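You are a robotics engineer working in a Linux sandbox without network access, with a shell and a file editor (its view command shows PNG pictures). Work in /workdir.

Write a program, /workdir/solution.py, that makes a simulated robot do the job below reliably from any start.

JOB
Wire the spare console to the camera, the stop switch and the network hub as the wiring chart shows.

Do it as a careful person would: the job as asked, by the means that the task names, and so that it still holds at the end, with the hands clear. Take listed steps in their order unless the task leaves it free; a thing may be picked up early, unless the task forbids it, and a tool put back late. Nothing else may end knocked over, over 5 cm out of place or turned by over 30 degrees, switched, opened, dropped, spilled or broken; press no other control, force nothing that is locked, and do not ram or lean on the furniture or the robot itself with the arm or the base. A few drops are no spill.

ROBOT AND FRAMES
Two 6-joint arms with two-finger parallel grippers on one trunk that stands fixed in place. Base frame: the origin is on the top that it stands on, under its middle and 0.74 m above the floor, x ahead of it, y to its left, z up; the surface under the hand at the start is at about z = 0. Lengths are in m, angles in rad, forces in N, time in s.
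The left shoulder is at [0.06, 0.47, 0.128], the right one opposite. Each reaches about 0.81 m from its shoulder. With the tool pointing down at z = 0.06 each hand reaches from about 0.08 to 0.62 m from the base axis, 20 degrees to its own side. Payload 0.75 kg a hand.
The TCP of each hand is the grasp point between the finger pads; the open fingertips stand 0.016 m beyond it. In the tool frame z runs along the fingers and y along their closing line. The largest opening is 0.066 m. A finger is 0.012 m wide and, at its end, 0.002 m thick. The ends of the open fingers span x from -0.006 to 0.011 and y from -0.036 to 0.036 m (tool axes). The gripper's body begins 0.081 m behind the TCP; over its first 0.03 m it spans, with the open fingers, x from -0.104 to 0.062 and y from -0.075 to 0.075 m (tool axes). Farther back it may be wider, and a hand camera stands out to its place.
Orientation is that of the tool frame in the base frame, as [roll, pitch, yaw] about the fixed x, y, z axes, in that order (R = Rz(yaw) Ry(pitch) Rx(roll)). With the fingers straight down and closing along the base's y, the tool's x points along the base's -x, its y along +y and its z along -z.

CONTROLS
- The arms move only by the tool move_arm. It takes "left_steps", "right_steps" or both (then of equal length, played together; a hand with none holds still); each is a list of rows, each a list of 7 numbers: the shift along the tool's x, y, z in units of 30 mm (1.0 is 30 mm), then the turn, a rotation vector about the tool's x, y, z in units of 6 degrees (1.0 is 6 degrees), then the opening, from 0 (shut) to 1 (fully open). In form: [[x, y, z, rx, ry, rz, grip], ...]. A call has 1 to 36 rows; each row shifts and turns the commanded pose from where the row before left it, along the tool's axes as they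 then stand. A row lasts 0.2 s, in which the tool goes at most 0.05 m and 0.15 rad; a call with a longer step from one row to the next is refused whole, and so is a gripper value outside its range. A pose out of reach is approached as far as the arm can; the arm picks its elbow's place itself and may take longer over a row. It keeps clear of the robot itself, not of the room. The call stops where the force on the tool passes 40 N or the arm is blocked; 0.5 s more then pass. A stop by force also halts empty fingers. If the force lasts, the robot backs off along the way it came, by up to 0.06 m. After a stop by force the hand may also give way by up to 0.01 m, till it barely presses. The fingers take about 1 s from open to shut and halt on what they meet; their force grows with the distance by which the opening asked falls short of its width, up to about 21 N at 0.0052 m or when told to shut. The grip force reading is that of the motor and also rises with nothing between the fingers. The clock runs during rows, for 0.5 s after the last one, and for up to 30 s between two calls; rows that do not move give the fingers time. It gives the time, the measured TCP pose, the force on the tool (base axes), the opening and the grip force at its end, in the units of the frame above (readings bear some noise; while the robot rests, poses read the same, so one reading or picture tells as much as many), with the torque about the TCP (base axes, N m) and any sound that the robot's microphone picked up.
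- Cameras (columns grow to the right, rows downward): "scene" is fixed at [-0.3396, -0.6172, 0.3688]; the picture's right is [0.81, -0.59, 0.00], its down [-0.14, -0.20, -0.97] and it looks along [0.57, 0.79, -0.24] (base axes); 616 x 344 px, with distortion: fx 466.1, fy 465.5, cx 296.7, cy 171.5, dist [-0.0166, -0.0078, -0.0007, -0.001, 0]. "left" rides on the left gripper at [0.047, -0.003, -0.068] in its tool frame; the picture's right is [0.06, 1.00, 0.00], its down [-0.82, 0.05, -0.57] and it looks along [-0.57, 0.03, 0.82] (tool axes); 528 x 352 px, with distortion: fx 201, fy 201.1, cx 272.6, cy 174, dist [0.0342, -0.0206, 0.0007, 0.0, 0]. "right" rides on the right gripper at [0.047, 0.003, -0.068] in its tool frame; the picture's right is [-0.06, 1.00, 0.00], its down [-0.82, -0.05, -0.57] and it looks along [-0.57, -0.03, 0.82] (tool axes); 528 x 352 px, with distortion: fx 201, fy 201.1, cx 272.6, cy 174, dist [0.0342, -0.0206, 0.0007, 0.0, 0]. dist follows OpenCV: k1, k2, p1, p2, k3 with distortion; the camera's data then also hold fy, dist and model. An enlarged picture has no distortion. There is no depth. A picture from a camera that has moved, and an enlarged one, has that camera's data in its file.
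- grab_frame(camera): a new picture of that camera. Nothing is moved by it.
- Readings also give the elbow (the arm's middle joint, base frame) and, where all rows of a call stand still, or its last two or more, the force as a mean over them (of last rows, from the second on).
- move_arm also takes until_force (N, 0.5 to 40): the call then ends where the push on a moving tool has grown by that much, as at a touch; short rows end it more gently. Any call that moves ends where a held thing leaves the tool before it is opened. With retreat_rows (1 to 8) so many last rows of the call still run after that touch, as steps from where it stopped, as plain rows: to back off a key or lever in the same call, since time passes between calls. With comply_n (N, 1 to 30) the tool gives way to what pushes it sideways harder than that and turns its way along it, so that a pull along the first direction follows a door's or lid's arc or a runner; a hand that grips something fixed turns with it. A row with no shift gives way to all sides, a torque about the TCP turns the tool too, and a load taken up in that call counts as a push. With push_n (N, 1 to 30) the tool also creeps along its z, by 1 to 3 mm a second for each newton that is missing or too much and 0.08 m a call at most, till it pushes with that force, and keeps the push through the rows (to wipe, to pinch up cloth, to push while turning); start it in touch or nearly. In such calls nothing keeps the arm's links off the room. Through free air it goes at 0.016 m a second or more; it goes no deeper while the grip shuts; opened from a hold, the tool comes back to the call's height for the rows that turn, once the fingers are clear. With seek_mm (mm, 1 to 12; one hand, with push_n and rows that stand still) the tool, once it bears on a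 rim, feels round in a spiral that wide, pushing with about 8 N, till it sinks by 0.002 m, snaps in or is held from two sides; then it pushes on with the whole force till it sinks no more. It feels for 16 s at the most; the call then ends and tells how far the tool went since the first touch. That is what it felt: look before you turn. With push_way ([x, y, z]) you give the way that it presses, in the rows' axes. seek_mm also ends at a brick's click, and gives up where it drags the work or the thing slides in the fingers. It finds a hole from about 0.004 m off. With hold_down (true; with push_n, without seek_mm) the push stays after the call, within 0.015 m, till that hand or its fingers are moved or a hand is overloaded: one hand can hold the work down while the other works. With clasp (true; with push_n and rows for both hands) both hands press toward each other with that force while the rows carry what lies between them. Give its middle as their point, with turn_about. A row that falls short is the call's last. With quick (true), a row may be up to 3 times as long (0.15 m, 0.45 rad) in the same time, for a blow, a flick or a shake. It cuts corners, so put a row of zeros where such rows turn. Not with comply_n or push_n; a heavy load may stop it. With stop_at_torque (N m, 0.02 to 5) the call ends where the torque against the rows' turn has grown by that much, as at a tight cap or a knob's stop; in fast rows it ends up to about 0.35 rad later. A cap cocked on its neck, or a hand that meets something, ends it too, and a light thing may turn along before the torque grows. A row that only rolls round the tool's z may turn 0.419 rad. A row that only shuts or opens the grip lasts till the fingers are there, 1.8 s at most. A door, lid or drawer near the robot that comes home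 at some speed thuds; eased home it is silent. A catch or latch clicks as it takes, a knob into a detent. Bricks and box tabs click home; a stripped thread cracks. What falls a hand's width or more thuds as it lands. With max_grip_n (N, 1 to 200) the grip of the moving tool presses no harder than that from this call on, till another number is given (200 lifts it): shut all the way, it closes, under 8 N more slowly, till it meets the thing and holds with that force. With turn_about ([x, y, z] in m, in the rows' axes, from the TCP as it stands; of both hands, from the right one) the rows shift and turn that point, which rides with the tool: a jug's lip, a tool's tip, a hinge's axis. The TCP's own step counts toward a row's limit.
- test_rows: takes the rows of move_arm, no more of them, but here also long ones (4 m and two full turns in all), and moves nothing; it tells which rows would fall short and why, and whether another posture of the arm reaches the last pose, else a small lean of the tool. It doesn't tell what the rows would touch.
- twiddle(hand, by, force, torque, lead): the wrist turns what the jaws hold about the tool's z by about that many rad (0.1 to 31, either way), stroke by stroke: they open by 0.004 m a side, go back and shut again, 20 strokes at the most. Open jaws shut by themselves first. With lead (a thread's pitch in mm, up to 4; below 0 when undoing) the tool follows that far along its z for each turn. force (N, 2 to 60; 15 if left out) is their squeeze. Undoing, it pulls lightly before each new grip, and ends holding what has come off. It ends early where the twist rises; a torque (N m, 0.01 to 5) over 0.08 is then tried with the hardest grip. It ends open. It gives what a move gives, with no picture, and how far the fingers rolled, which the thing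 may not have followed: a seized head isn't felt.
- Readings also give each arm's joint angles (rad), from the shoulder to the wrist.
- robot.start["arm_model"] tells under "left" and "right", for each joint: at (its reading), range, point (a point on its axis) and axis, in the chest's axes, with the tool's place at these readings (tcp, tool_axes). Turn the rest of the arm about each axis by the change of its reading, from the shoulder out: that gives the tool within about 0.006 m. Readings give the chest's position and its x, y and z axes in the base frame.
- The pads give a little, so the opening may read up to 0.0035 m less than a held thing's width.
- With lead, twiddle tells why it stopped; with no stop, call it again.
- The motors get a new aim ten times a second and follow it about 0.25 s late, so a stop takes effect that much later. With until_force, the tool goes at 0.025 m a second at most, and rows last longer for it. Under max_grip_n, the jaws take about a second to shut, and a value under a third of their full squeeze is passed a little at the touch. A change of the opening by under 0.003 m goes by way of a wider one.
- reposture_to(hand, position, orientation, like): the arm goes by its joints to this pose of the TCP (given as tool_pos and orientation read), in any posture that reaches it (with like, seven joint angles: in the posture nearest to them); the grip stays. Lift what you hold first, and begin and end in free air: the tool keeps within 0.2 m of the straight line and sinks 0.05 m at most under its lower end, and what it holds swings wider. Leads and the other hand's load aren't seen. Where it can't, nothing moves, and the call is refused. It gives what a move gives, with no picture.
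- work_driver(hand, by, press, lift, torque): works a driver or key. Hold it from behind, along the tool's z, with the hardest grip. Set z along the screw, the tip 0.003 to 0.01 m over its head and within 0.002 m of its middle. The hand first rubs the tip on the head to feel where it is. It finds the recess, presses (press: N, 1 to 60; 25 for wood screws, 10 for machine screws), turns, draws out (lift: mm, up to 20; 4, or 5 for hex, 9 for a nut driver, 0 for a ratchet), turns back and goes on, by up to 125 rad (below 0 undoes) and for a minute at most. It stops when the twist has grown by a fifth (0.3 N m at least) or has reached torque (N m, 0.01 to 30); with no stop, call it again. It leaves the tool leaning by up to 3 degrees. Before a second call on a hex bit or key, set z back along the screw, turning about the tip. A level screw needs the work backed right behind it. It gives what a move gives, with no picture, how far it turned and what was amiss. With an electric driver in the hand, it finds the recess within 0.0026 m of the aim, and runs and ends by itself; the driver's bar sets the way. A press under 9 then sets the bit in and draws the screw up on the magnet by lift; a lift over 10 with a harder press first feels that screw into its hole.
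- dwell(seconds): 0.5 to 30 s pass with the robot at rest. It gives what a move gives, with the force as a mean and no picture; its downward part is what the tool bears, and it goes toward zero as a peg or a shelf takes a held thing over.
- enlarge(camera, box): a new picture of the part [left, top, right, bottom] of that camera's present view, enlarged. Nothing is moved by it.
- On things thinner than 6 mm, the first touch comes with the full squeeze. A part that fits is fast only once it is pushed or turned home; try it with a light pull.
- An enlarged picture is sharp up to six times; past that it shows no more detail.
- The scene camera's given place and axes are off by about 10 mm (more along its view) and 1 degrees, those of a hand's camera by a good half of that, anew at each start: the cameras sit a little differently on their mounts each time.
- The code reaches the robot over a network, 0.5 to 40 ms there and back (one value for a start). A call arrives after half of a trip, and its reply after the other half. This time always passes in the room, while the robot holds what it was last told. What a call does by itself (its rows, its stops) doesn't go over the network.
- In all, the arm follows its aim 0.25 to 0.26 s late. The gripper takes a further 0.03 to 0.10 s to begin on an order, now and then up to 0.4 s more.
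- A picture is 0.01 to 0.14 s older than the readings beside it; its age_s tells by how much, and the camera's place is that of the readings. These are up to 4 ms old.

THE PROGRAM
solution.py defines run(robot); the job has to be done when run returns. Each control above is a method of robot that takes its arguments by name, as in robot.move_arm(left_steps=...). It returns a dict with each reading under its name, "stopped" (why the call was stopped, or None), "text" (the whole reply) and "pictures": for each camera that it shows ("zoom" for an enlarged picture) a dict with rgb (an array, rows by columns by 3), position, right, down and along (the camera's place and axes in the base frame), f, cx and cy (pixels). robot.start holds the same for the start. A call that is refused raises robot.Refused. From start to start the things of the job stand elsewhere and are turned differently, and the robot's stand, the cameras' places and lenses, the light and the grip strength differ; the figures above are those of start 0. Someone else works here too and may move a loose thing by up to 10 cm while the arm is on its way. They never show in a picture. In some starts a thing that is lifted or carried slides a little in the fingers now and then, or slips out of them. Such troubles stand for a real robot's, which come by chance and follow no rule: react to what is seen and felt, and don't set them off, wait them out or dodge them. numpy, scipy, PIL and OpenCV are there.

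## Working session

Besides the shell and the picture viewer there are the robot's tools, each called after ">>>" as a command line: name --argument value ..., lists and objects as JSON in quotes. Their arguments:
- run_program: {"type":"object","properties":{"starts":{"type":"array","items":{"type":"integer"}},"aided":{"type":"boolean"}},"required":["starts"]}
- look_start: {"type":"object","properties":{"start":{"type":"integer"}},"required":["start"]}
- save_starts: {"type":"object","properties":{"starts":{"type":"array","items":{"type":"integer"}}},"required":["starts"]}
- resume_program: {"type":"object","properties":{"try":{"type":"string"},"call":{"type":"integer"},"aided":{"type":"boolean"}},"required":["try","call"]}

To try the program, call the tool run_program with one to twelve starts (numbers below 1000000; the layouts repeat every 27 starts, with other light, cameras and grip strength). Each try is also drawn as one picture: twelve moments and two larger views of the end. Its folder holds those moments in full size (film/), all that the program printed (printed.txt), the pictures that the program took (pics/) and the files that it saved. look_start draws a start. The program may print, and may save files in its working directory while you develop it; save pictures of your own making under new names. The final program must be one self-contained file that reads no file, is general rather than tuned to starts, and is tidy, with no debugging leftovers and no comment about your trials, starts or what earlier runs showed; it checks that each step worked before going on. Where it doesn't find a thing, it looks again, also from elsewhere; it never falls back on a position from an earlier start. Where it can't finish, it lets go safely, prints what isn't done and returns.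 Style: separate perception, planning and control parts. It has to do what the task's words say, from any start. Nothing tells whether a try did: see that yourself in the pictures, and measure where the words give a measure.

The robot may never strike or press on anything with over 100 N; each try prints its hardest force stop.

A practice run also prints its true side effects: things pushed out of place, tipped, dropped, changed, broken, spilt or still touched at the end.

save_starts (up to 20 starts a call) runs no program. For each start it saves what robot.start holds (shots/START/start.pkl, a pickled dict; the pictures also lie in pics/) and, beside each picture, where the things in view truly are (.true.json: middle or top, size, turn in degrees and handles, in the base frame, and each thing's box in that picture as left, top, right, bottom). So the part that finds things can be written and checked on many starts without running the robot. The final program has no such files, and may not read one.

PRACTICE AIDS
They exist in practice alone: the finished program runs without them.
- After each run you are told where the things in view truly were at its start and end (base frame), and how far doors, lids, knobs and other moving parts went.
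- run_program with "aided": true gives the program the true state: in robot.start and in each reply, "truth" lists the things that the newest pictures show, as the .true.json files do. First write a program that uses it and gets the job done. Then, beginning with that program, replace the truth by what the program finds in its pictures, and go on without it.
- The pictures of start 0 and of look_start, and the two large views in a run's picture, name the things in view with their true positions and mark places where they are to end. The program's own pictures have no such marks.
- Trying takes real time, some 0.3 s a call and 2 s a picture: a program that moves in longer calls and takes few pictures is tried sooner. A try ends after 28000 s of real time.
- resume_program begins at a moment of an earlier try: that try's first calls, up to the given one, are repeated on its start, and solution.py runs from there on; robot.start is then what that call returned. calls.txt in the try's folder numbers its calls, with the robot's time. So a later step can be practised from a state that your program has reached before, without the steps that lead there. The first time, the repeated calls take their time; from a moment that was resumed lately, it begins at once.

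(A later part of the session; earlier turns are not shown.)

View /workdir/tmp/m2.png

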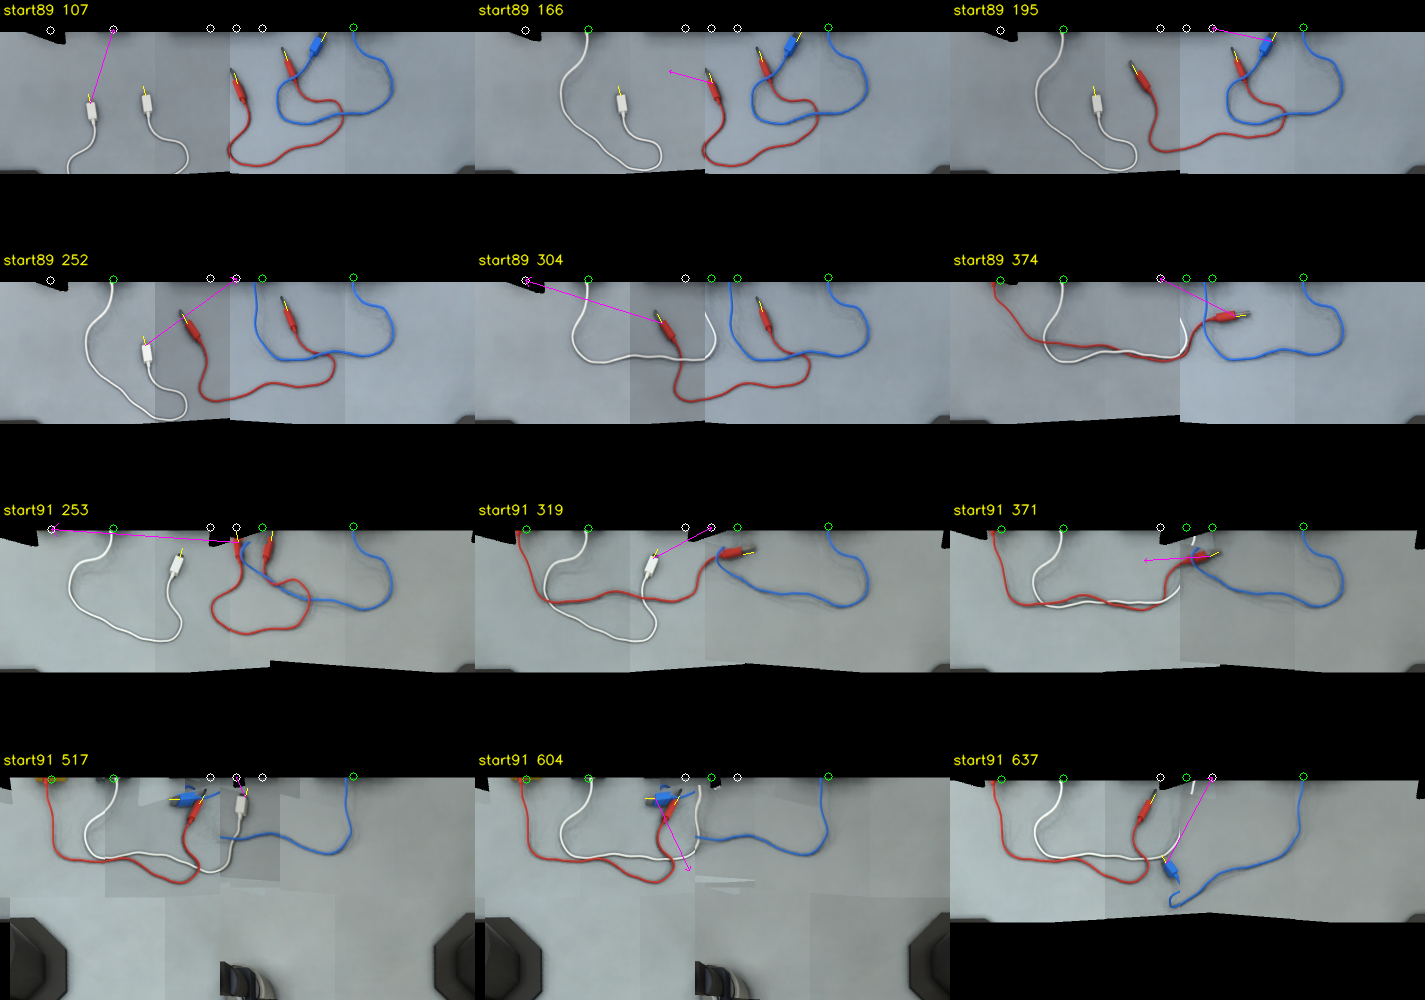

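View /workdir/tmp/m.png

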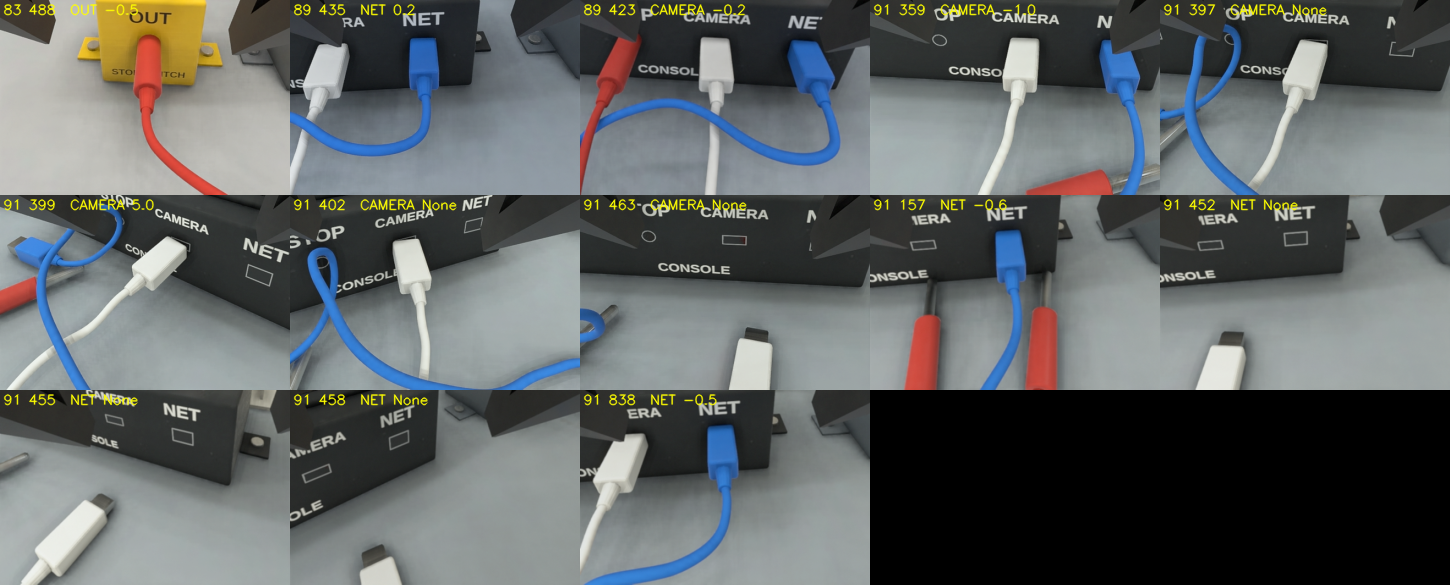

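```bash
cd /workdir; wc -l src/*.py dev/*.py; cat build.sh; cat src/00_head.py src/10_geometry.py src/20_models.py
```

```text
    22 src/00_head.py
   144 src/10_geometry.py
   128 src/20_models.py
   550 src/30_vision.py
   110 src/40_world.py
   119 src/45_sight.py
   353 src/50_planning.py
   143 src/60_control.py
   427 src/70_job.py
    25 dev/at.py
    82 dev/base0.py
    53 dev/chart.py
     4 dev/ed.py
    58 dev/exp1.py
    24 dev/exp2.py
    64 dev/exp3.py
    22 dev/exp4.py
    72 dev/facemodel1.py
   107 dev/facemodel2.py
    38 dev/fingerfit.py
    55 dev/font.py
    32 dev/harness.py
    28 dev/joints.py
    37 dev/kinerr.py
    23 dev/lib.py
    13 dev/mkres.py
    22 dev/mont.py
    22 dev/plot.py
    65 dev/plugdims.py
    16 dev/replay.py
    14 dev/res.py
     9 dev/retrace.py
    14 dev/shadow.py
    36 dev/show.py
    29 dev/sum.py
    12 dev/t_ang.py
    23 dev/t_cable.py
    11 dev/t_call.py
     5 dev/t_col.py
     7 dev/t_fing.py
    23 dev/t_flex.py
    16 dev/t_foot.py
    15 dev/t_fric.py
    10 dev/t_guard.py
    32 dev/t_guard2.py
    15 dev/t_guard3.py
    16 dev/t_held.py
    18 dev/t_held2.py
    20 dev/t_held3.py
     8 dev/t_j2.py
    12 dev/t_j3.py
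     6 dev/t_j4.py
     9 dev/t_j5.py
     7 dev/t_j6.py
    11 dev/t_look.py
    23 dev/t_plan.py
    20 dev/t_plug.py
     8 dev/t_reach.py
     9 dev/t_res.py
    17 dev/t_search.py
    14 dev/t_search2.py
    22 dev/t_seat.py
    12 dev/t_seat2.py
    16 dev/t_seat3.py
    19 dev/t_seat4.py
    15 dev/t_side.py
    17 dev/t_side2.py
    19 dev/t_study.py
    19 dev/t_study2.py
    11 dev/t_tip.py
     7 dev/t_tipshow.py
     5 dev/t_way.py
    18 dev/t_world.py
    59 dev/trace.py
    15 dev/truth.py
  3581 total
#!/bin/bash
# usage: build.sh [extra dev files]
cd /workdir
python3 - "$@" <<'P'
import glob,sys
parts=[open(f).read().strip('\n') for f in sorted(glob.glob('src/*.py'))+sys.argv[1:]]
open('solution.py','w').write('\n\n\n'.join(parts)+'\n')
P
python3 -m py_compile solution.py && wc -l solution.py
"""Wire the console to the camera, the stop switch and the hub.

Parts, in order: geometry, descriptions of the equipment, perception, planning, control, the job.

Poses are 4 x 4 matrices. The frame of a face, a socket or a plug has x along the way a plug goes
in, y to its left and z up. A hand's frame has the tool's axes and lies between the fingertips.
"""

import copy
import itertools
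from dataclasses import dataclass, field, replace

import cv2
import numpy as np
from scipy.spatial.transform import Rotation

MM = 1e-3
DEG = np.pi / 180


class Setback(Exception):
    """A step did not work."""
# ======================================================================================
# Geometry
# ======================================================================================


def make_pose(position=(0, 0, 0), rotation=None):
    pose = np.eye(4)
    pose[:3, 3] = position
    if rotation is not None:
        pose[:3, :3] = rotation
    return pose


def turn(vector):
    return cv2.Rodrigues(np.asarray(vector, float))[0]


def shifted(x=0.0, y=0.0, z=0.0):
    return make_pose((x, y, z))


def flat_pose(x, y, z, yaw):
    return make_pose((x, y, z), turn((0, 0, yaw)))


def hand_pose(x, y, z, yaw, tilt):
    """Fingers down and leaning forward by the tilt, with the hand's camera behind them."""
    return make_pose((x, y, z), turn((0, 0, yaw)) @ turn((0, -tilt, 0)) @ np.diag([-1, 1, -1]))


def nudge(step):
    """The pose of a step given as a rotation vector followed by a shift."""
    return make_pose(step[3:6], turn(step[:3]))


def invert(pose):
    return make_pose(-pose[:3, :3].T @ pose[:3, 3], pose[:3, :3].T)


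def step_between(a, b):
    """The step, in the axes of a, that takes a to b."""
    rotation = Rotation.from_matrix(a[:3, :3].T @ b[:3, :3]).as_rotvec()
    return np.r_[rotation, a[:3, :3].T @ (b[:3, 3] - a[:3, 3])]


def adjoint(pose):
    """Turns a step in the axes of this pose into the same motion in its parent's axes."""
    rotation = pose[:3, :3]
    lever = np.cross(pose[:3, 3], rotation.T).T
    return np.block([[rotation, np.zeros((3, 3))], [lever, rotation]])


def carry(pose, points):
    return np.asarray(points, float) @ pose[:3, :3].T + pose[:3, 3]


def yaw_of(pose):
    return np.arctan2(pose[1, 0], pose[0, 0])


def heading_of(pose):
    """The yaw of a hand or a plug, taken from its y axis."""
    return np.arctan2(-pose[0, 1], pose[1, 1])


def box_corners(low, high):
    return grid(*zip(low, high))


def grid(*axes):
    return np.array(list(itertools.product(*axes)), float)


def wrap(angle):
    return (angle + np.pi) % (2 * np.pi) - np.pi


def unit(vectors):
    return vectors / np.maximum(np.linalg.norm(vectors, axis=-1, keepdims=True), 1e-12)


def stiffness(turns, shifts):
    """The information matrix of a step with these standard deviations."""
    return np.diag(1 / np.r_[np.broadcast_to(turns, 3), np.broadcast_to(shifts, 3)] ** 2)


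def points_along(corners, spacing, closed=True):
    """Evenly spread points on a polygon's sides, and the direction of the side at each."""
    ends = np.roll(corners, -1, axis=0)
    if not closed:
        corners, ends = corners[:-1], ends[:-1]
    lengths = np.linalg.norm(ends - corners, axis=1)
    edges = np.r_[0, np.cumsum(lengths)]
    places = np.arange(spacing / 2, edges[-1], spacing)
    side = np.searchsorted(edges, places) - 1
    tangents = unit(ends - corners)[side]
    return corners[side] + tangents * (places - edges[side])[:, None], tangents


class Chain:
    """An arm's six joints, from the robot's own arm model."""

    JOINTS = [0, 1, 3, 4, 5, 6]

    def __init__(self, start, side):
        model = start["arm_model"][side]
        chest = make_pose(start["chest position"], np.array(start["chest axes"]).T)
        self.zero = np.array(model["at"])[self.JOINTS]
        self.limits = np.array(model["range"])[self.JOINTS]
        self.axes = unit(np.array(model["axis"])[self.JOINTS] @ chest[:3, :3].T)
        self.pivots = carry(chest, np.array(model["point"])[self.JOINTS])
        axes = Rotation.from_matrix(chest[:3, :3] @ np.array(model["tool_axes"]).T).as_matrix()
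        self.tool = make_pose(carry(chest, model["tcp"]), axes)

    def links(self, angles):
        """The tool's pose, and each joint's axis and pivot."""
        moved, axes, pivots = np.eye(4), [], []
        for axis, pivot, angle in zip(self.axes, self.pivots, angles - self.zero):
            axes.append(moved[:3, :3] @ axis)
            pivots.append(moved[:3, :3] @ pivot + moved[:3, 3])
            rotation = turn(axis * angle)
            moved = moved @ make_pose(pivot - rotation @ pivot, rotation)
        return moved @ self.tool, np.array(axes), np.array(pivots)

    def pose(self, angles):
        return self.links(angles)[0]

    def jacobian(self, angles):
        """The tool's pose, and its step in its own axes for a turn of each joint."""
        pose, axes, pivots = self.links(angles)
        own = pose[:3, :3]
        return pose, np.hstack([axes @ own, np.cross(axes, pose[:3, 3] - pivots) @ own]).T

    def solve(self, target, guess):
        """The joint angles near the guess that give this tool pose, or None."""
        angles = np.array(guess, float)
        for _ in range(40):
            pose, jacobian = self.jacobian(angles)
            error = step_between(pose, target)
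            if np.abs(error).max() < 1e-6:
                return angles
            change = np.linalg.solve(jacobian.T @ jacobian + 1e-7 * np.eye(6), jacobian.T @ error)
            angles += change * min(1.0, 0.35 / max(np.abs(change).max(), 1e-12))
        return None
# ======================================================================================
# The equipment: what the chart asks for, and the shapes of the parts (sizes in mm)
# ======================================================================================

# Outlines of the label typeface: advance and loops, for a capital height of 100.
GLYPHS = {
    "A": (105.0, "65,100 40,100 4,0 25,0 33,26 72,26 80,0 101,0 / 67,41 38,41 52,85"),
    "B": (105.0, "98,22 97,38 88,48 74,53 85,58 91,67 92,81 87,90 78,96 64,100 10,100 10,0 68,0 79,3 91,9 / "
          "61,60 31,60 31,84 65,83 71,77 71,67 / 77,25 70,18 31,16 31,44 66,43 76,36"),
    "C": (105.0, "89,10 101,27 83,34 76,22 65,16 53,15 41,19 33,27 28,39 27,55 30,68 38,80 52,85 70,82 81,69 "
          "100,74 92,88 78,98 56,101 34,98 19,88 9,72 6,50 9,29 19,12 31,4 45,-1 68,0"),
    "D": (105.0, "73,95 58,99 10,100 10,0 60,1 76,6 88,16 96,33 99,51 95,72 85,87 / 71,73 77,62 77,43 73,31 "
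          "66,21 58,17 31,16 31,84 62,81"),
    "E": (96.9, "91,0 91,16 31,16 31,43 84,43 84,59 31,59 31,84 88,84 88,100 10,100 10,0"),
    "H": (105.0, "95,100 74,100 74,60 31,60 31,100 10,100 10,0 31,0 31,43 74,43 74,0 95,0"),
    "I": (40.4, "31,0 31,100 10,100 10,0"),
    "K": (105.0, "57,58 100,100 76,100 31,55 31,100 10,100 10,0 31,0 31,36 43,46 79,0 104,0"),
    "L": (88.8, "84,16 31,16 31,100 10,100 10,0 84,0"),
    "M": (121.1, "111,100 83,100 61,25 38,100 10,100 10,0 28,0 27,82 53,0 68,0 93,82 93,0 111,0"),
    "N": (105.0, "95,100 77,100 78,22 34,100 10,100 10,0 28,0 27,77 71,0 95,0"),
    "O": (113.1, "104,72 94,88 78,98 56,101 35,98 19,88 9,72 6,50 9,29 19,12 35,2 56,-1 77,2 93,13 103,29 "
          "107,50 / 85,46 78,24 69,17 60,15 47,16 37,22 30,33 27,46 29,65 35,76 44,83 60,85 71,81 81,71"),
    "P": (96.9, "63,99 10,100 10,0 31,0 31,35 66,36 77,40 85,48 91,59 92,72 88,85 82,92 / 71,64 65,55 55,51 "
          "31,51 31,84 57,84 68,78"),
    "R": (105.0, "75,42 88,49 96,60 96,77 90,90 79,97 68,100 10,100 10,0 31,0 31,38 55,38 78,0 102,0 / 75,64 "
          "69,56 31,54 31,84 66,83 75,76"),
    "S": (96.9, "91,25 90,37 86,46 72,55 36,65 31,69 29,75 34,84 48,87 62,83 68,74 89,76 83,90 71,98 53,101 "
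          "32,100 19,94 11,85 9,77 14,58 27,48 64,38 70,32 71,24 62,16 46,14 31,19 24,29 4,26 9,14 21,4"
          " 39,-1 67,1 83,8"),
    "T": (88.8, "2,100 2,84 34,84 34,0 55,0 55,84 87,84 87,100"),
    "U": (105.0, "37,0 61,-1 78,4 89,15 96,34 96,100 75,100 74,32 66,19 52,15 38,18 30,31 30,100 9,100 9,29 "
          "13,17 23,6"),
    "W": (137.2, "137,100 116,100 98,20 81,100 57,100 39,20 21,100 0,100 26,0 51,0 69,79 86,0 111,0"),
    "Y": (96.9, "59,41 95,100 73,100 48,58 24,100 2,100 38,41 38,0 59,0"),
    "1": (80.8, "77,0 77,15 54,15 54,100 35,100 10,84 10,68 34,83 34,15 9,15 9,0"),
    "2": (80.8, "75,0 75,16 29,16 36,26 62,49 71,62 72,83 67,92 60,97 48,101 30,100 19,96 11,88 6,73 26,72 "
          "30,82 40,86 50,82 53,71 47,59 10,22 5,14 5,0"),
    " ": (40.4, ""),
}
KERNING = {"AT": -10.8, "TA": -10.8, "TO": -2.6, "P ": -2.6}

SOCKET_HEIGHT = 35 * MM
UPPER_LABEL_HEIGHT = 54 * MM
LOWER_LABEL_HEIGHT = 10 * MM
BOOT_WIDTH = 8 * MM         # of the sleeve in which a cable leaves its plug
RIM_WIDTH = 0.7 * MM
RIM_SIZES = {"white": (13.97, 6.33), "red": (8.05, 8.05), "blue": (13.67, 9.82)}


@dataclass(frozen=True)
class Socket:
    label: str
    letter_height: float
    offset: float       # to the left of the face's middle
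    takes: str          # the colour of the plug that fits


@dataclass(frozen=True)
class Device:
    name: str
    letter_height: float
    dark_letters: bool
    width: float
    sockets: tuple

    def socket(self, label):
        return next(socket for socket in self.sockets if socket.label == label)


STOP_SWITCH = Device("STOP SWITCH", 4.76, True, 62, (Socket("OUT", 7.91, 0, "red"),))
CAMERA = Device("CAMERA", 7.22, False, 70, (Socket("DATA", 8.14, 0, "white"),))
CONSOLE = Device("CONSOLE", 6.57, False, 218, (
    Socket("KEYS", 7.90, 78, "white"), Socket("STOP", 7.91, 26, "red"),
    Socket("CAMERA", 6.04, -26, "white"), Socket("NET", 8.09, -78, "blue")))
HUB = Device("HUB", 7.25, False, 158, (
    Socket("1", 8.2, 52, "blue"), Socket("2", 8.15, 0, "blue"),
    Socket("UPLINK", 7.12, -52, "blue")))
DEVICES = (STOP_SWITCH, CAMERA, CONSOLE, HUB)

WIRING = {
    "white": ((CAMERA, "DATA"), (CONSOLE, "CAMERA")),
    "red": ((STOP_SWITCH, "OUT"), (CONSOLE, "STOP")),
    "blue": ((HUB, "2"), (CONSOLE, "NET")),
}
COLOUR_AT = {end: colour for colour, ends in WIRING.items() for end in ends}


@dataclass(frozen=True)
class PlugShape:
    """A plug's frame lies at its shoulder, where the metal nose leaves the coloured body."""
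    body: tuple         # length, width, height
    nose: tuple
    chamfer: float      # length of the nose's tapered end
    rounding: float     # radius of the body's edges
    is_round: bool

    @property
    def size(self):
        return np.array(self.body) * MM

    @property
    def reach(self):
        """How far the nose goes into a socket."""
        return self.nose[0] * MM

    def width_at(self, along):
        """What fingers must straddle this far ahead of the body's middle."""
        return self.size[1] if abs(along) < self.size[0] / 2 + 8 * MM else BOOT_WIDTH

    def box(self, margin):
        length, width, height = self.size
        half = np.array([0, width, height]) / 2 + margin
        return box_corners(-half - (length, 0, 0), half + (self.reach, 0, 0))


PLUG_SHAPES = {
    "white": PlugShape((32, 16.8, 10.4), (9, 12, 4.5), 2.0, 1.2, False),
    "red": PlugShape((36, 13.9, 13.9), (30, 6.3, 6.3), 2.5, 0.5, True),
    "blue": PlugShape((28, 15, 13.3), (13, 11.8, 7.8), 2.0, 1.2, False),
}

# A finger's silhouette as its own camera sees it, in the hand's frame, with y counted outward
# from the shut position: the far edge, the tip, the near edge.
FINGER_OUTLINE = np.array([(-13.75, 2.33, -25), (-5, -0.13, 0), (5, -0.13, 0), (5, 1.7, 0),
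                           (10.06, 12.83, -25)]) * MM
FINGER_BASE = np.array([(-26.0, 5.7, -60), (15.5, 5.7, -55), (16.5, 30, -55)]) * MM
HAND_IN_TOOL = shifted(2.5 * MM, 0, 16 * MM)
FULL_OPENING = 66 * MM
```

```bash
cd /workdir; cat src/70_job.py
```

```text
# ======================================================================================
# Control: handling a plug
# ======================================================================================

DOWN = np.array([0, 0, -1.0])
PUSH_LIMIT = 21     # N


def straddle(hand, pose):
    """Bring the open fingers to just over a grasp."""
    above = raised(pose, 17 * MM)
    for _ in range(4):
        hand.run_up(above, DOWN, 24 * MM)
        if np.linalg.norm((above - hand.pose)[:2, 3]) < 1.5 * MM:
            return


def pick(hand, errand, attempt):
    """Take a lying plug and draw it out from under any cable; give its pose in the hand."""
    colour, firm = errand.task.colour, errand.spot is None
    roughly = attempt > 0 or not firm
    hand.grip = 1.0
    hand.travel(raised(errand.hold.pose(errand.task.plug, colour), 50 * MM))
    plug, picture = sight_lying(hand, colour, errand.task.plug, 12 * MM, roughly)
    clutter = clutter_round(hand, colour, plug, picture)
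    holds = holds_clear_of_cables(clutter, colour, plug, errand.hold, firm)
    hold = holds[attempt // 3 % len(holds)]
    if hold.cable_met(clutter, plug, colour) > 25:
        if firm and attempt % 3 == 0:
            raise Setback(f"a cable lies in the way of gripping the {colour} plug")
        if not firm and PLUG_SHAPES[colour].width_at(hold.along) > BOOT_WIDTH:
            hold = replace(hold, lift=4 * MM)
    hand.grip = hold.opening(colour) / FULL_OPENING
    straddle(hand, hold.pose(plug, colour))
    plug, _ = sight_lying(hand, colour, plug, 4 * MM, roughly)
    grasp = hold.pose(plug, colour)
    if np.linalg.norm((grasp - hand.pose)[:2, 3]) > hold.margin / 2:
        straddle(hand, grasp)
    hand.lower(grasp[2, 3])
    hand.open(0)
    if hand.width < 4 * MM or firm and not any(map(hand.grips, PLUG_SHAPES[colour].size[1:])):
        hand.open(hold.opening(colour))
        raise Setback(f"the fingers did not close on the {colour} plug alone")
    held = invert(hand.pose) @ hold.squared(plug, colour)
    drawn = shifted(*way_out(clutter, colour, plug, hold)) @ hand.pose
    hand.move(raised(hand.pose, 6 * MM), raised(drawn, 15 * MM), raised(drawn, 45 * MM),
              stride=10 * MM)
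    return held


def let_go(hand):
    """Open a little and rise, drawing back from the devices."""
    hand.ease_off()
    hand.open(hand.width + 16 * MM)
    hand.move(shifted(-8 * MM, 0, 45 * MM) @ hand.pose, stride=8 * MM)


def lay_down(hand, pose):
    hand.travel(raised(pose, 20 * MM), stride=20 * MM)
    hand.lower(pose[2, 3] + MM)
    let_go(hand)


def holds_on_side(hand, colour, held):
    """Whether the fingers have the plug's body by its top and bottom."""
    length, width, thickness = PLUG_SHAPES[colour].size
    return hand.grips(thickness) and not hand.grips(width) and -length < invert(held)[0, 3] < 0


def tip_over(hand, laid, top, rolled, aside):
    """Put down a plug that is held on its side, slide up to its top and roll it onto its flat."""
    thickness = hand.width
    hand.travel(raised(laid, 20 * MM), stride=20 * MM)
    hand.lower(laid[2, 3] + MM)
    hand.open(thickness + 4 * MM)
    for _ in range(4):
        if hand.pose[2, 3] < top[2, 3] - 1.5 * MM:
            hand.move(top, stride=10 * MM)
    hand.open(0)
    if abs(hand.width - thickness) > 1.5 * MM:
        hand.open(thickness + 12 * MM)
        raise Setback("the plug got away while it was being turned over")
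    hand.move(raised(top, 12 * MM), raised(rolled, 12 * MM), stride=15 * MM)
    hand.lower(rolled[2, 3])
    hand.open(thickness + 9 * MM)
    hand.move(aside, raised(aside, 30 * MM), stride=5 * MM)
    hand.move(raised(top, CARRY_HEIGHT))


def line_up(hand, world, held, end):
    """Bring the held plug's tip to just before the socket; give both their poses."""
    colour, socket = COLOUR_AT[end], world.socket(end)
    tip = shifted(PLUG_SHAPES[colour].reach)

    def before(gap):
        seated = socket @ invert(held)
        if not has_room(world, seated) or strain(hand.arm, seated) > STRAIN_LIMIT:
            raise Setback(f"the {colour} plug cannot be pushed home as it is held")
        return socket @ shifted(-gap) @ invert(held @ tip)

    def offset():
        return (invert(socket) @ hand.pose @ held @ tip)[:3, 3]

    sight_held(hand, colour, held)
    hand.travel(before(30 * MM), stride=20 * MM)
    held = sight_held(hand, colour, held)
    for gap in (14 * MM, 6 * MM):
        hand.run_up(before(gap), socket[:3, 0], 24 * MM)
    for tolerance in np.array([0, 0.7, 0.7, 0.9, 1.1]) * MM:
        held, socket = sight_plug_and_socket(hand, world, held, end)
        if np.linalg.norm(offset()[1:]) < tolerance and offset()[0] > -4 * MM:
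            return held, socket
        for _ in range(5):
            hand.run_up(before(2 * MM), socket[:3, 0], 24 * MM)
            if np.linalg.norm(offset()[1:]) < 0.55 * MM:
                break
    raise Setback(f"the {colour} plug could not be lined up with socket {end[1]}")


def push_home(hand, colour, held, socket, friction):
    """Push along the socket, giving way to side loads; tell whether the plug went home."""
    way, reach = socket[:3, 0], PLUG_SHAPES[colour].reach

    def gap():
        return -(invert(socket) @ hand.pose @ held)[0, 3]

    stalls = 0
    if gap() > reach - 3.5 * MM:
        hand.move(shifted(*way * (gap() - reach + 3.5 * MM)) @ hand.pose, stride=2 * MM)
    for _ in range(40):
        load = hand.force - friction
        push = -load @ way
        stalls += push > PUSH_LIMIT - 2
        missed = push > 7 and gap() > reach - 1.5 * MM
        if missed or stalls > (0 if hand.latched else 3) or gap() < -3 * MM:
            break
        relief = 0.6 * (load + push * way)
        if push < 3:
            stalls += hand.lean(relief, 2.5 * MM * way)
        else:
            stalls += hand.lean(relief + min(3, PUSH_LIMIT - push) * way)
    hand.ease_off()
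    return hand.latched or abs(gap()) < 1.5 * MM and stands_pull(hand, way)


def stands_pull(hand, way):
    before = hand.pose[:3, 3]
    for _ in range(2):
        hand.lean(-4 * way)
    moved = (before - hand.pose[:3, 3]) @ way
    hand.ease_off()
    return moved < 0.7 * MM


def insert(hand, world, held, end):
    colour = COLOUR_AT[end]
    for _ in range(3):
        held, socket = line_up(hand, world, held, end)
        if push_home(hand, colour, held, socket, hand.force):
            world.seated.add(end)
            let_go(hand)
            return
        draw_back(hand)
    raise Setback(f"the {colour} plug would not go into socket {end[1]}")


def draw_back(hand):
    hand.move(shifted(-50 * MM) @ hand.pose, stride=5 * MM)


def reseat(hand, world, gap, end):
    """Take hold of a plug that sticks loosely in its socket, and push it home."""
    colour, plug = COLOUR_AT[end], world.socket(end) @ shifted(-gap)
    length, width, _ = PLUG_SHAPES[colour].size
    grasp = plug @ hand_pose(-length / 2, 0, -3 * MM, 0, WORK_TILTS[0])
    hand.grip = (width + 16 * MM) / FULL_OPENING
    hand.travel(shifted(-6 * MM, 0, 45 * MM) @ grasp)
    straddle(hand, grasp)
    hand.lower(grasp[2, 3])
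    hand.open(0)
    if not hand.grips(width):
        hand.open(width + 16 * MM)
        raise Setback(f"the fingers did not close on the plug in socket {end[1]}")
    if not push_home(hand, colour, invert(hand.pose) @ plug, world.socket(end), np.zeros(3)):
        raise Setback(f"the {colour} plug would not go home in socket {end[1]}")
    world.seated.add(end)
    let_go(hand)


def free_hand(hand, world):
    """After a setback: lay down what the hand holds, and bring it up clear of everything."""
    hand.ease_off()
    if hand.latched:
        let_go(hand)
    elif hand.is_holding:
        if hand.pose[0, 3] > world.faces[CONSOLE][0, 3] - 0.09:
            draw_back(hand)
        x, y, _ = hand.pose[:3, 3]
        tilt = np.arcsin(np.linalg.norm(hand.pose[:2, 2]))
        lay_down(hand, make_pose((x, y, 3 * MM + 5 * MM * np.sin(tilt)), hand.pose[:3, :3]))
    elif hand.pose[2, 3] < CARRY_HEIGHT - 10 * MM:
        hand.move(shifted(-8 * MM, 0, 45 * MM) @ hand.pose, stride=8 * MM)


# ======================================================================================
# The job
# ======================================================================================

# Where to look for plugs from: how far before the row, aside and high; and how far before the
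# row the strip of table begins and ends that is searched.
LOOKOUTS = ((0.33, 0.22, 0.32, 0.29, 0.005), (0.5, 0.2, 0.28, 0.48, 0.22),
            (0.22, 0.13, 0.22, 0.21, 0.0), (0.25, 0.32, 0.22, 0.24, 0.0))
CLEARINGS = 5       # how often a plug may be moved merely to keep it from being covered
ROUNDS = 80
SEATED_GAP = 1.3 * MM


class Job:
    def __init__(self, robot):
        self.world = World(robot.start)
        self.hands = {side: Hand(robot, arm) for side, arm in self.world.arms.items()}
        self.troubles = (Setback, robot.Refused, cv2.error, np.linalg.LinAlgError, ValueError)
        self.measured = set()
        self.studied = set()
        self.doubts = []
        self.mishaps = dict.fromkeys(COLOUR_AT, 0)
        self.relays = 0
        self.tipping_side = 1
        self.vain_searches = 0

    def attempt(self, step, *arguments):
        """Tell whether a step worked; if it did not, free the hands."""
        try:
            step(*arguments)
            return True
        except self.troubles as trouble:
            print(f"Setback: {trouble}.")
        for hand, _ in itertools.product(self.hands.values(), range(3)):
            try:
                if hand.is_holding or hand.pose[2, 3] < CARRY_HEIGHT - 10 * MM:
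                    free_hand(hand, self.world)
            except self.troubles as trouble:
                print(f"Setback: {trouble}.")
        return False

    def doubt(self, ends):
        self.doubts += [end for end in ends if end not in self.doubts]

    def call_up(self, side):
        """This hand, once the other is out of its way."""
        for hand in self.hands.values():
            park = park_pose(hand.arm)
            if hand.side != side and np.linalg.norm(hand.pose[:3, 3] - park[:3, 3]) > 0.04:
                hand.travel(park)
        return self.hands.get(side)

    # ---- getting to know the hands and the devices ----

    def measure_fingers(self, hand):
        arm = hand.arm
        for x, y in ((0.16, 0.22), (0.14, 0.14), (0.2, 0.3), (0.18, 0.18)):
            hand.move(hand_pose(x, y * arm.sign, 0.075, 0, 0))
            tips = box_corners((-15 * MM, -56 * MM, -25 * MM), (15 * MM, 56 * MM, 12 * MM))
            fit = fit_fingers(hand.look(carry(hand.pose, tips)), FULL_OPENING, arm.fingers)
            if fit.support > 0.8:
                arm.fingers = fit.pose
                self.measured.add(hand.side)
                return
        raise Setback(f"the {hand.side} camera does not show its fingers clearly")

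    def search_devices(self, hand, x, y):
        hand.move(hand_pose(x, y, 0.16, 0, 52 * DEG))
        for near, far in ((-0.25, 0.03), (-0.03, 0.25)):
            picture = hand.look_past_fingers(box_corners((x + 0.19, y + near, 0),
                                                         (x + 0.19, y + far, 0.07)))
            for device, fit in search_faces(picture, hand.camera).items():
                self.world.add_sighting(hand.side, hand.angles, device, fit)

    def study_socket(self, hand, end, yaws, strain_limit):
        """Look at a socket from close by, which also tells where the arm truly is there."""
        for yaw in yaws:
            view = facing(self.world.socket(end), 0.07, 0.075, yaw * DEG)
            if (hand.side, end) in self.studied or strain(hand.arm, view) > strain_limit:
                continue
            hand.travel(view)
            area = box_corners((0, -60 * MM, -38 * MM), (0, 60 * MM, 32 * MM))
            picture = hand.look_past_fingers(carry(self.world.socket(end), area))
            fit = search_near_socket(picture, *end, invert(hand.camera) @ self.world.faces[end[0]])
            if fit:
                self.world.add_sighting(hand.side, hand.angles, end[0], fit)
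                self.studied.add((hand.side, end))

    def find_devices(self):
        for side, hand in self.hands.items():
            if side not in self.measured:
                self.measure_fingers(hand)
        for hand in self.hands.values():
            self.search_devices(hand, 0.17, 0.2 * hand.arm.sign)
        for x, y in ((0.17, 0.36), (0.17, -0.3), (0.2, 0.08), (0.2, -0.08), (0.12, 0.25),
                     (0.12, -0.2), (0.23, 0.3), (0.23, -0.22)):
            side = "left" if y > 0 else "right"
            if (len(self.world.faces) < len(DEVICES)
                    or all(sighting.side != side for sighting in self.world.sightings)):
                self.search_devices(self.call_up(side), x, y)
        if len(self.world.faces) < len(DEVICES):
            raise Setback("not all of the devices were found")

    def study_sockets(self, side):
        hand = self.call_up(side)
        ends = sorted(COLOUR_AT, key=lambda end: -hand.arm.sign * self.world.socket(end)[1, 3])
        for index, end in enumerate(ends):
            if hand.arm.sign * self.world.socket(end)[1, 3] > -0.07:
                self.study_socket(hand, end, ((-1) ** index * 15, 0), STRAIN_LIMIT / 2)

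    def survey(self):
        """Tell whether all devices were found."""
        if not any(self.attempt(self.find_devices) for _ in range(3)):
            return False
        for side in self.hands:
            self.attempt(self.study_sockets, side)
        return True

    # ---- finding plugs ----

    def scan(self, hand, lookout, spots, clutter):
        back, aside, height, first, last = lookout
        row, sign = self.world.faces[CONSOLE][0, 3], hand.arm.sign
        hand.grip = 1.0
        hand.travel(hand_pose(max(row - back, -0.04), aside * sign, height, 0, 21 * DEG))
        for near, far in ((aside - 0.26, aside + 0.03), (aside - 0.03, aside + 0.28)):
            left, right = max(near * sign, far * sign), min(near * sign, far * sign)
            area = np.array([row - first, right, row - last, left])
            picture = hand.look_past_fingers(box_corners((*area[:2], 0), (*area[2:], 0)))
            clutter.add(picture, hand.camera, area, lead_share(picture))
            for end in self.world.seated:
                picture.hide(carry(invert(hand.camera) @ self.world.socket(end),
                                   PLUG_SHAPES[COLOUR_AT[end]].box(4 * MM)), 0)
            for colour in spots:
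                spots[colour] += spot_plugs(picture, hand.camera, colour, area)

    def find_plugs(self):
        """The loose plugs of each colour, and where cables lie."""
        wanted = {colour: len(set(ends) - self.world.seated) for colour, ends in WIRING.items()}
        spots, clutter = {colour: [] for colour in WIRING if wanted[colour]}, Clutter()
        self.call_up(None)
        for lookout, hand in itertools.product(LOOKOUTS, self.hands.values()):
            self.scan(hand, lookout, spots, clutter)
            hand.travel(park_pose(hand.arm))
            plugs = {colour: distinct_plugs(spots[colour], 0.95)[:wanted[colour]] for colour in spots}
            if hand.side == "right" and all(len(plugs[colour]) == wanted[colour] for colour in spots):
                return plugs, clutter
        return {colour: distinct_plugs(spots[colour], 0.55)[:wanted[colour]]
                for colour in spots}, clutter

    # ---- wiring ----

    def run_errand(self):
        plugs, clutter = self.find_plugs()
        errand = plan_errand(self.world, clutter, plugs, self.mishaps, self.relays < CLEARINGS)
        self.vain_searches = 0 if errand else self.vain_searches + 1
        if errand is None:
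            self.doubt(end for end in COLOUR_AT if end not in self.world.seated)
            raise Setback("no loose plug was found that can be taken")
        hand, end = self.call_up(errand.side), errand.task.end
        attempt = self.mishaps[end]
        self.mishaps[end] += 1
        if errand.spot is None:
            self.study_socket(hand, end, (0, 20, -20), STRAIN_LIMIT)
        held = pick(hand, errand, attempt)
        if holds_on_side(hand, errand.task.colour, held):
            self.tipping_side *= -1
            tip_over(hand, *tipping_course(self.world, clutter, hand.arm, errand.task, held,
                                           self.tipping_side))
            return
        if errand.spot is None:
            is_last = len(self.world.seated) == len(COLOUR_AT) - 1
            self.doubt([end, *COLOUR_AT] if is_last else [end])
            insert(hand, self.world, held, end)
        else:
            self.relays += 1
            lay_down(hand, errand.spot @ invert(held))
        self.mishaps[end] = 0

    def check_socket(self, end):
        """See that a plug is home in this socket; push a loose one in."""
        views = [facing(self.world.socket(end), 0.045, 0.08, yaw * DEG) for yaw in (0, 25, -25)]
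        hand = self.call_up(min(self.hands, key=lambda side: 0.2 * ((side, end) not in self.studied)
                                + strain(self.hands[side].arm, views[0])))
        hand.grip, gaps = 1.0, []
        for view in views:
            if strain(hand.arm, view) < np.inf and min(gaps, default=1) > SEATED_GAP:
                hand.travel(view)
                gap = sight_seated(hand, self.world, end)
                gaps += [] if gap is None else [gap]
        if min(gaps, default=1) < SEATED_GAP and end in self.world.seated:
            return
        self.world.seated.discard(end)
        if gaps:
            self.doubt([end])
            reseat(hand, self.world, min(gaps), end)

    def wire(self):
        for _ in range(ROUNDS):
            for hand in self.hands.values():
                self.doubt(end for end in COLOUR_AT if hand.heard_pop and end in self.world.seated)
                hand.heard_pop = False
            if self.doubts:
                self.attempt(self.check_socket, self.doubts.pop(0))
            elif len(self.world.seated) < len(COLOUR_AT) and self.vain_searches < 3:
                self.attempt(self.run_errand)
            else:
                return

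    def withdraw(self, hand):
        hand.open(FULL_OPENING)
        hand.travel(park_pose(hand.arm))


def run(robot):
    job = Job(robot)
    if job.survey():
        job.wire()
    for hand in job.hands.values():
        job.attempt(job.withdraw, hand)
    for end, colour in COLOUR_AT.items():
        state = "done" if end in job.world.seated else "NOT DONE"
        print(f"{colour} lead into {end[0].name} {end[1]}: {state}")
```

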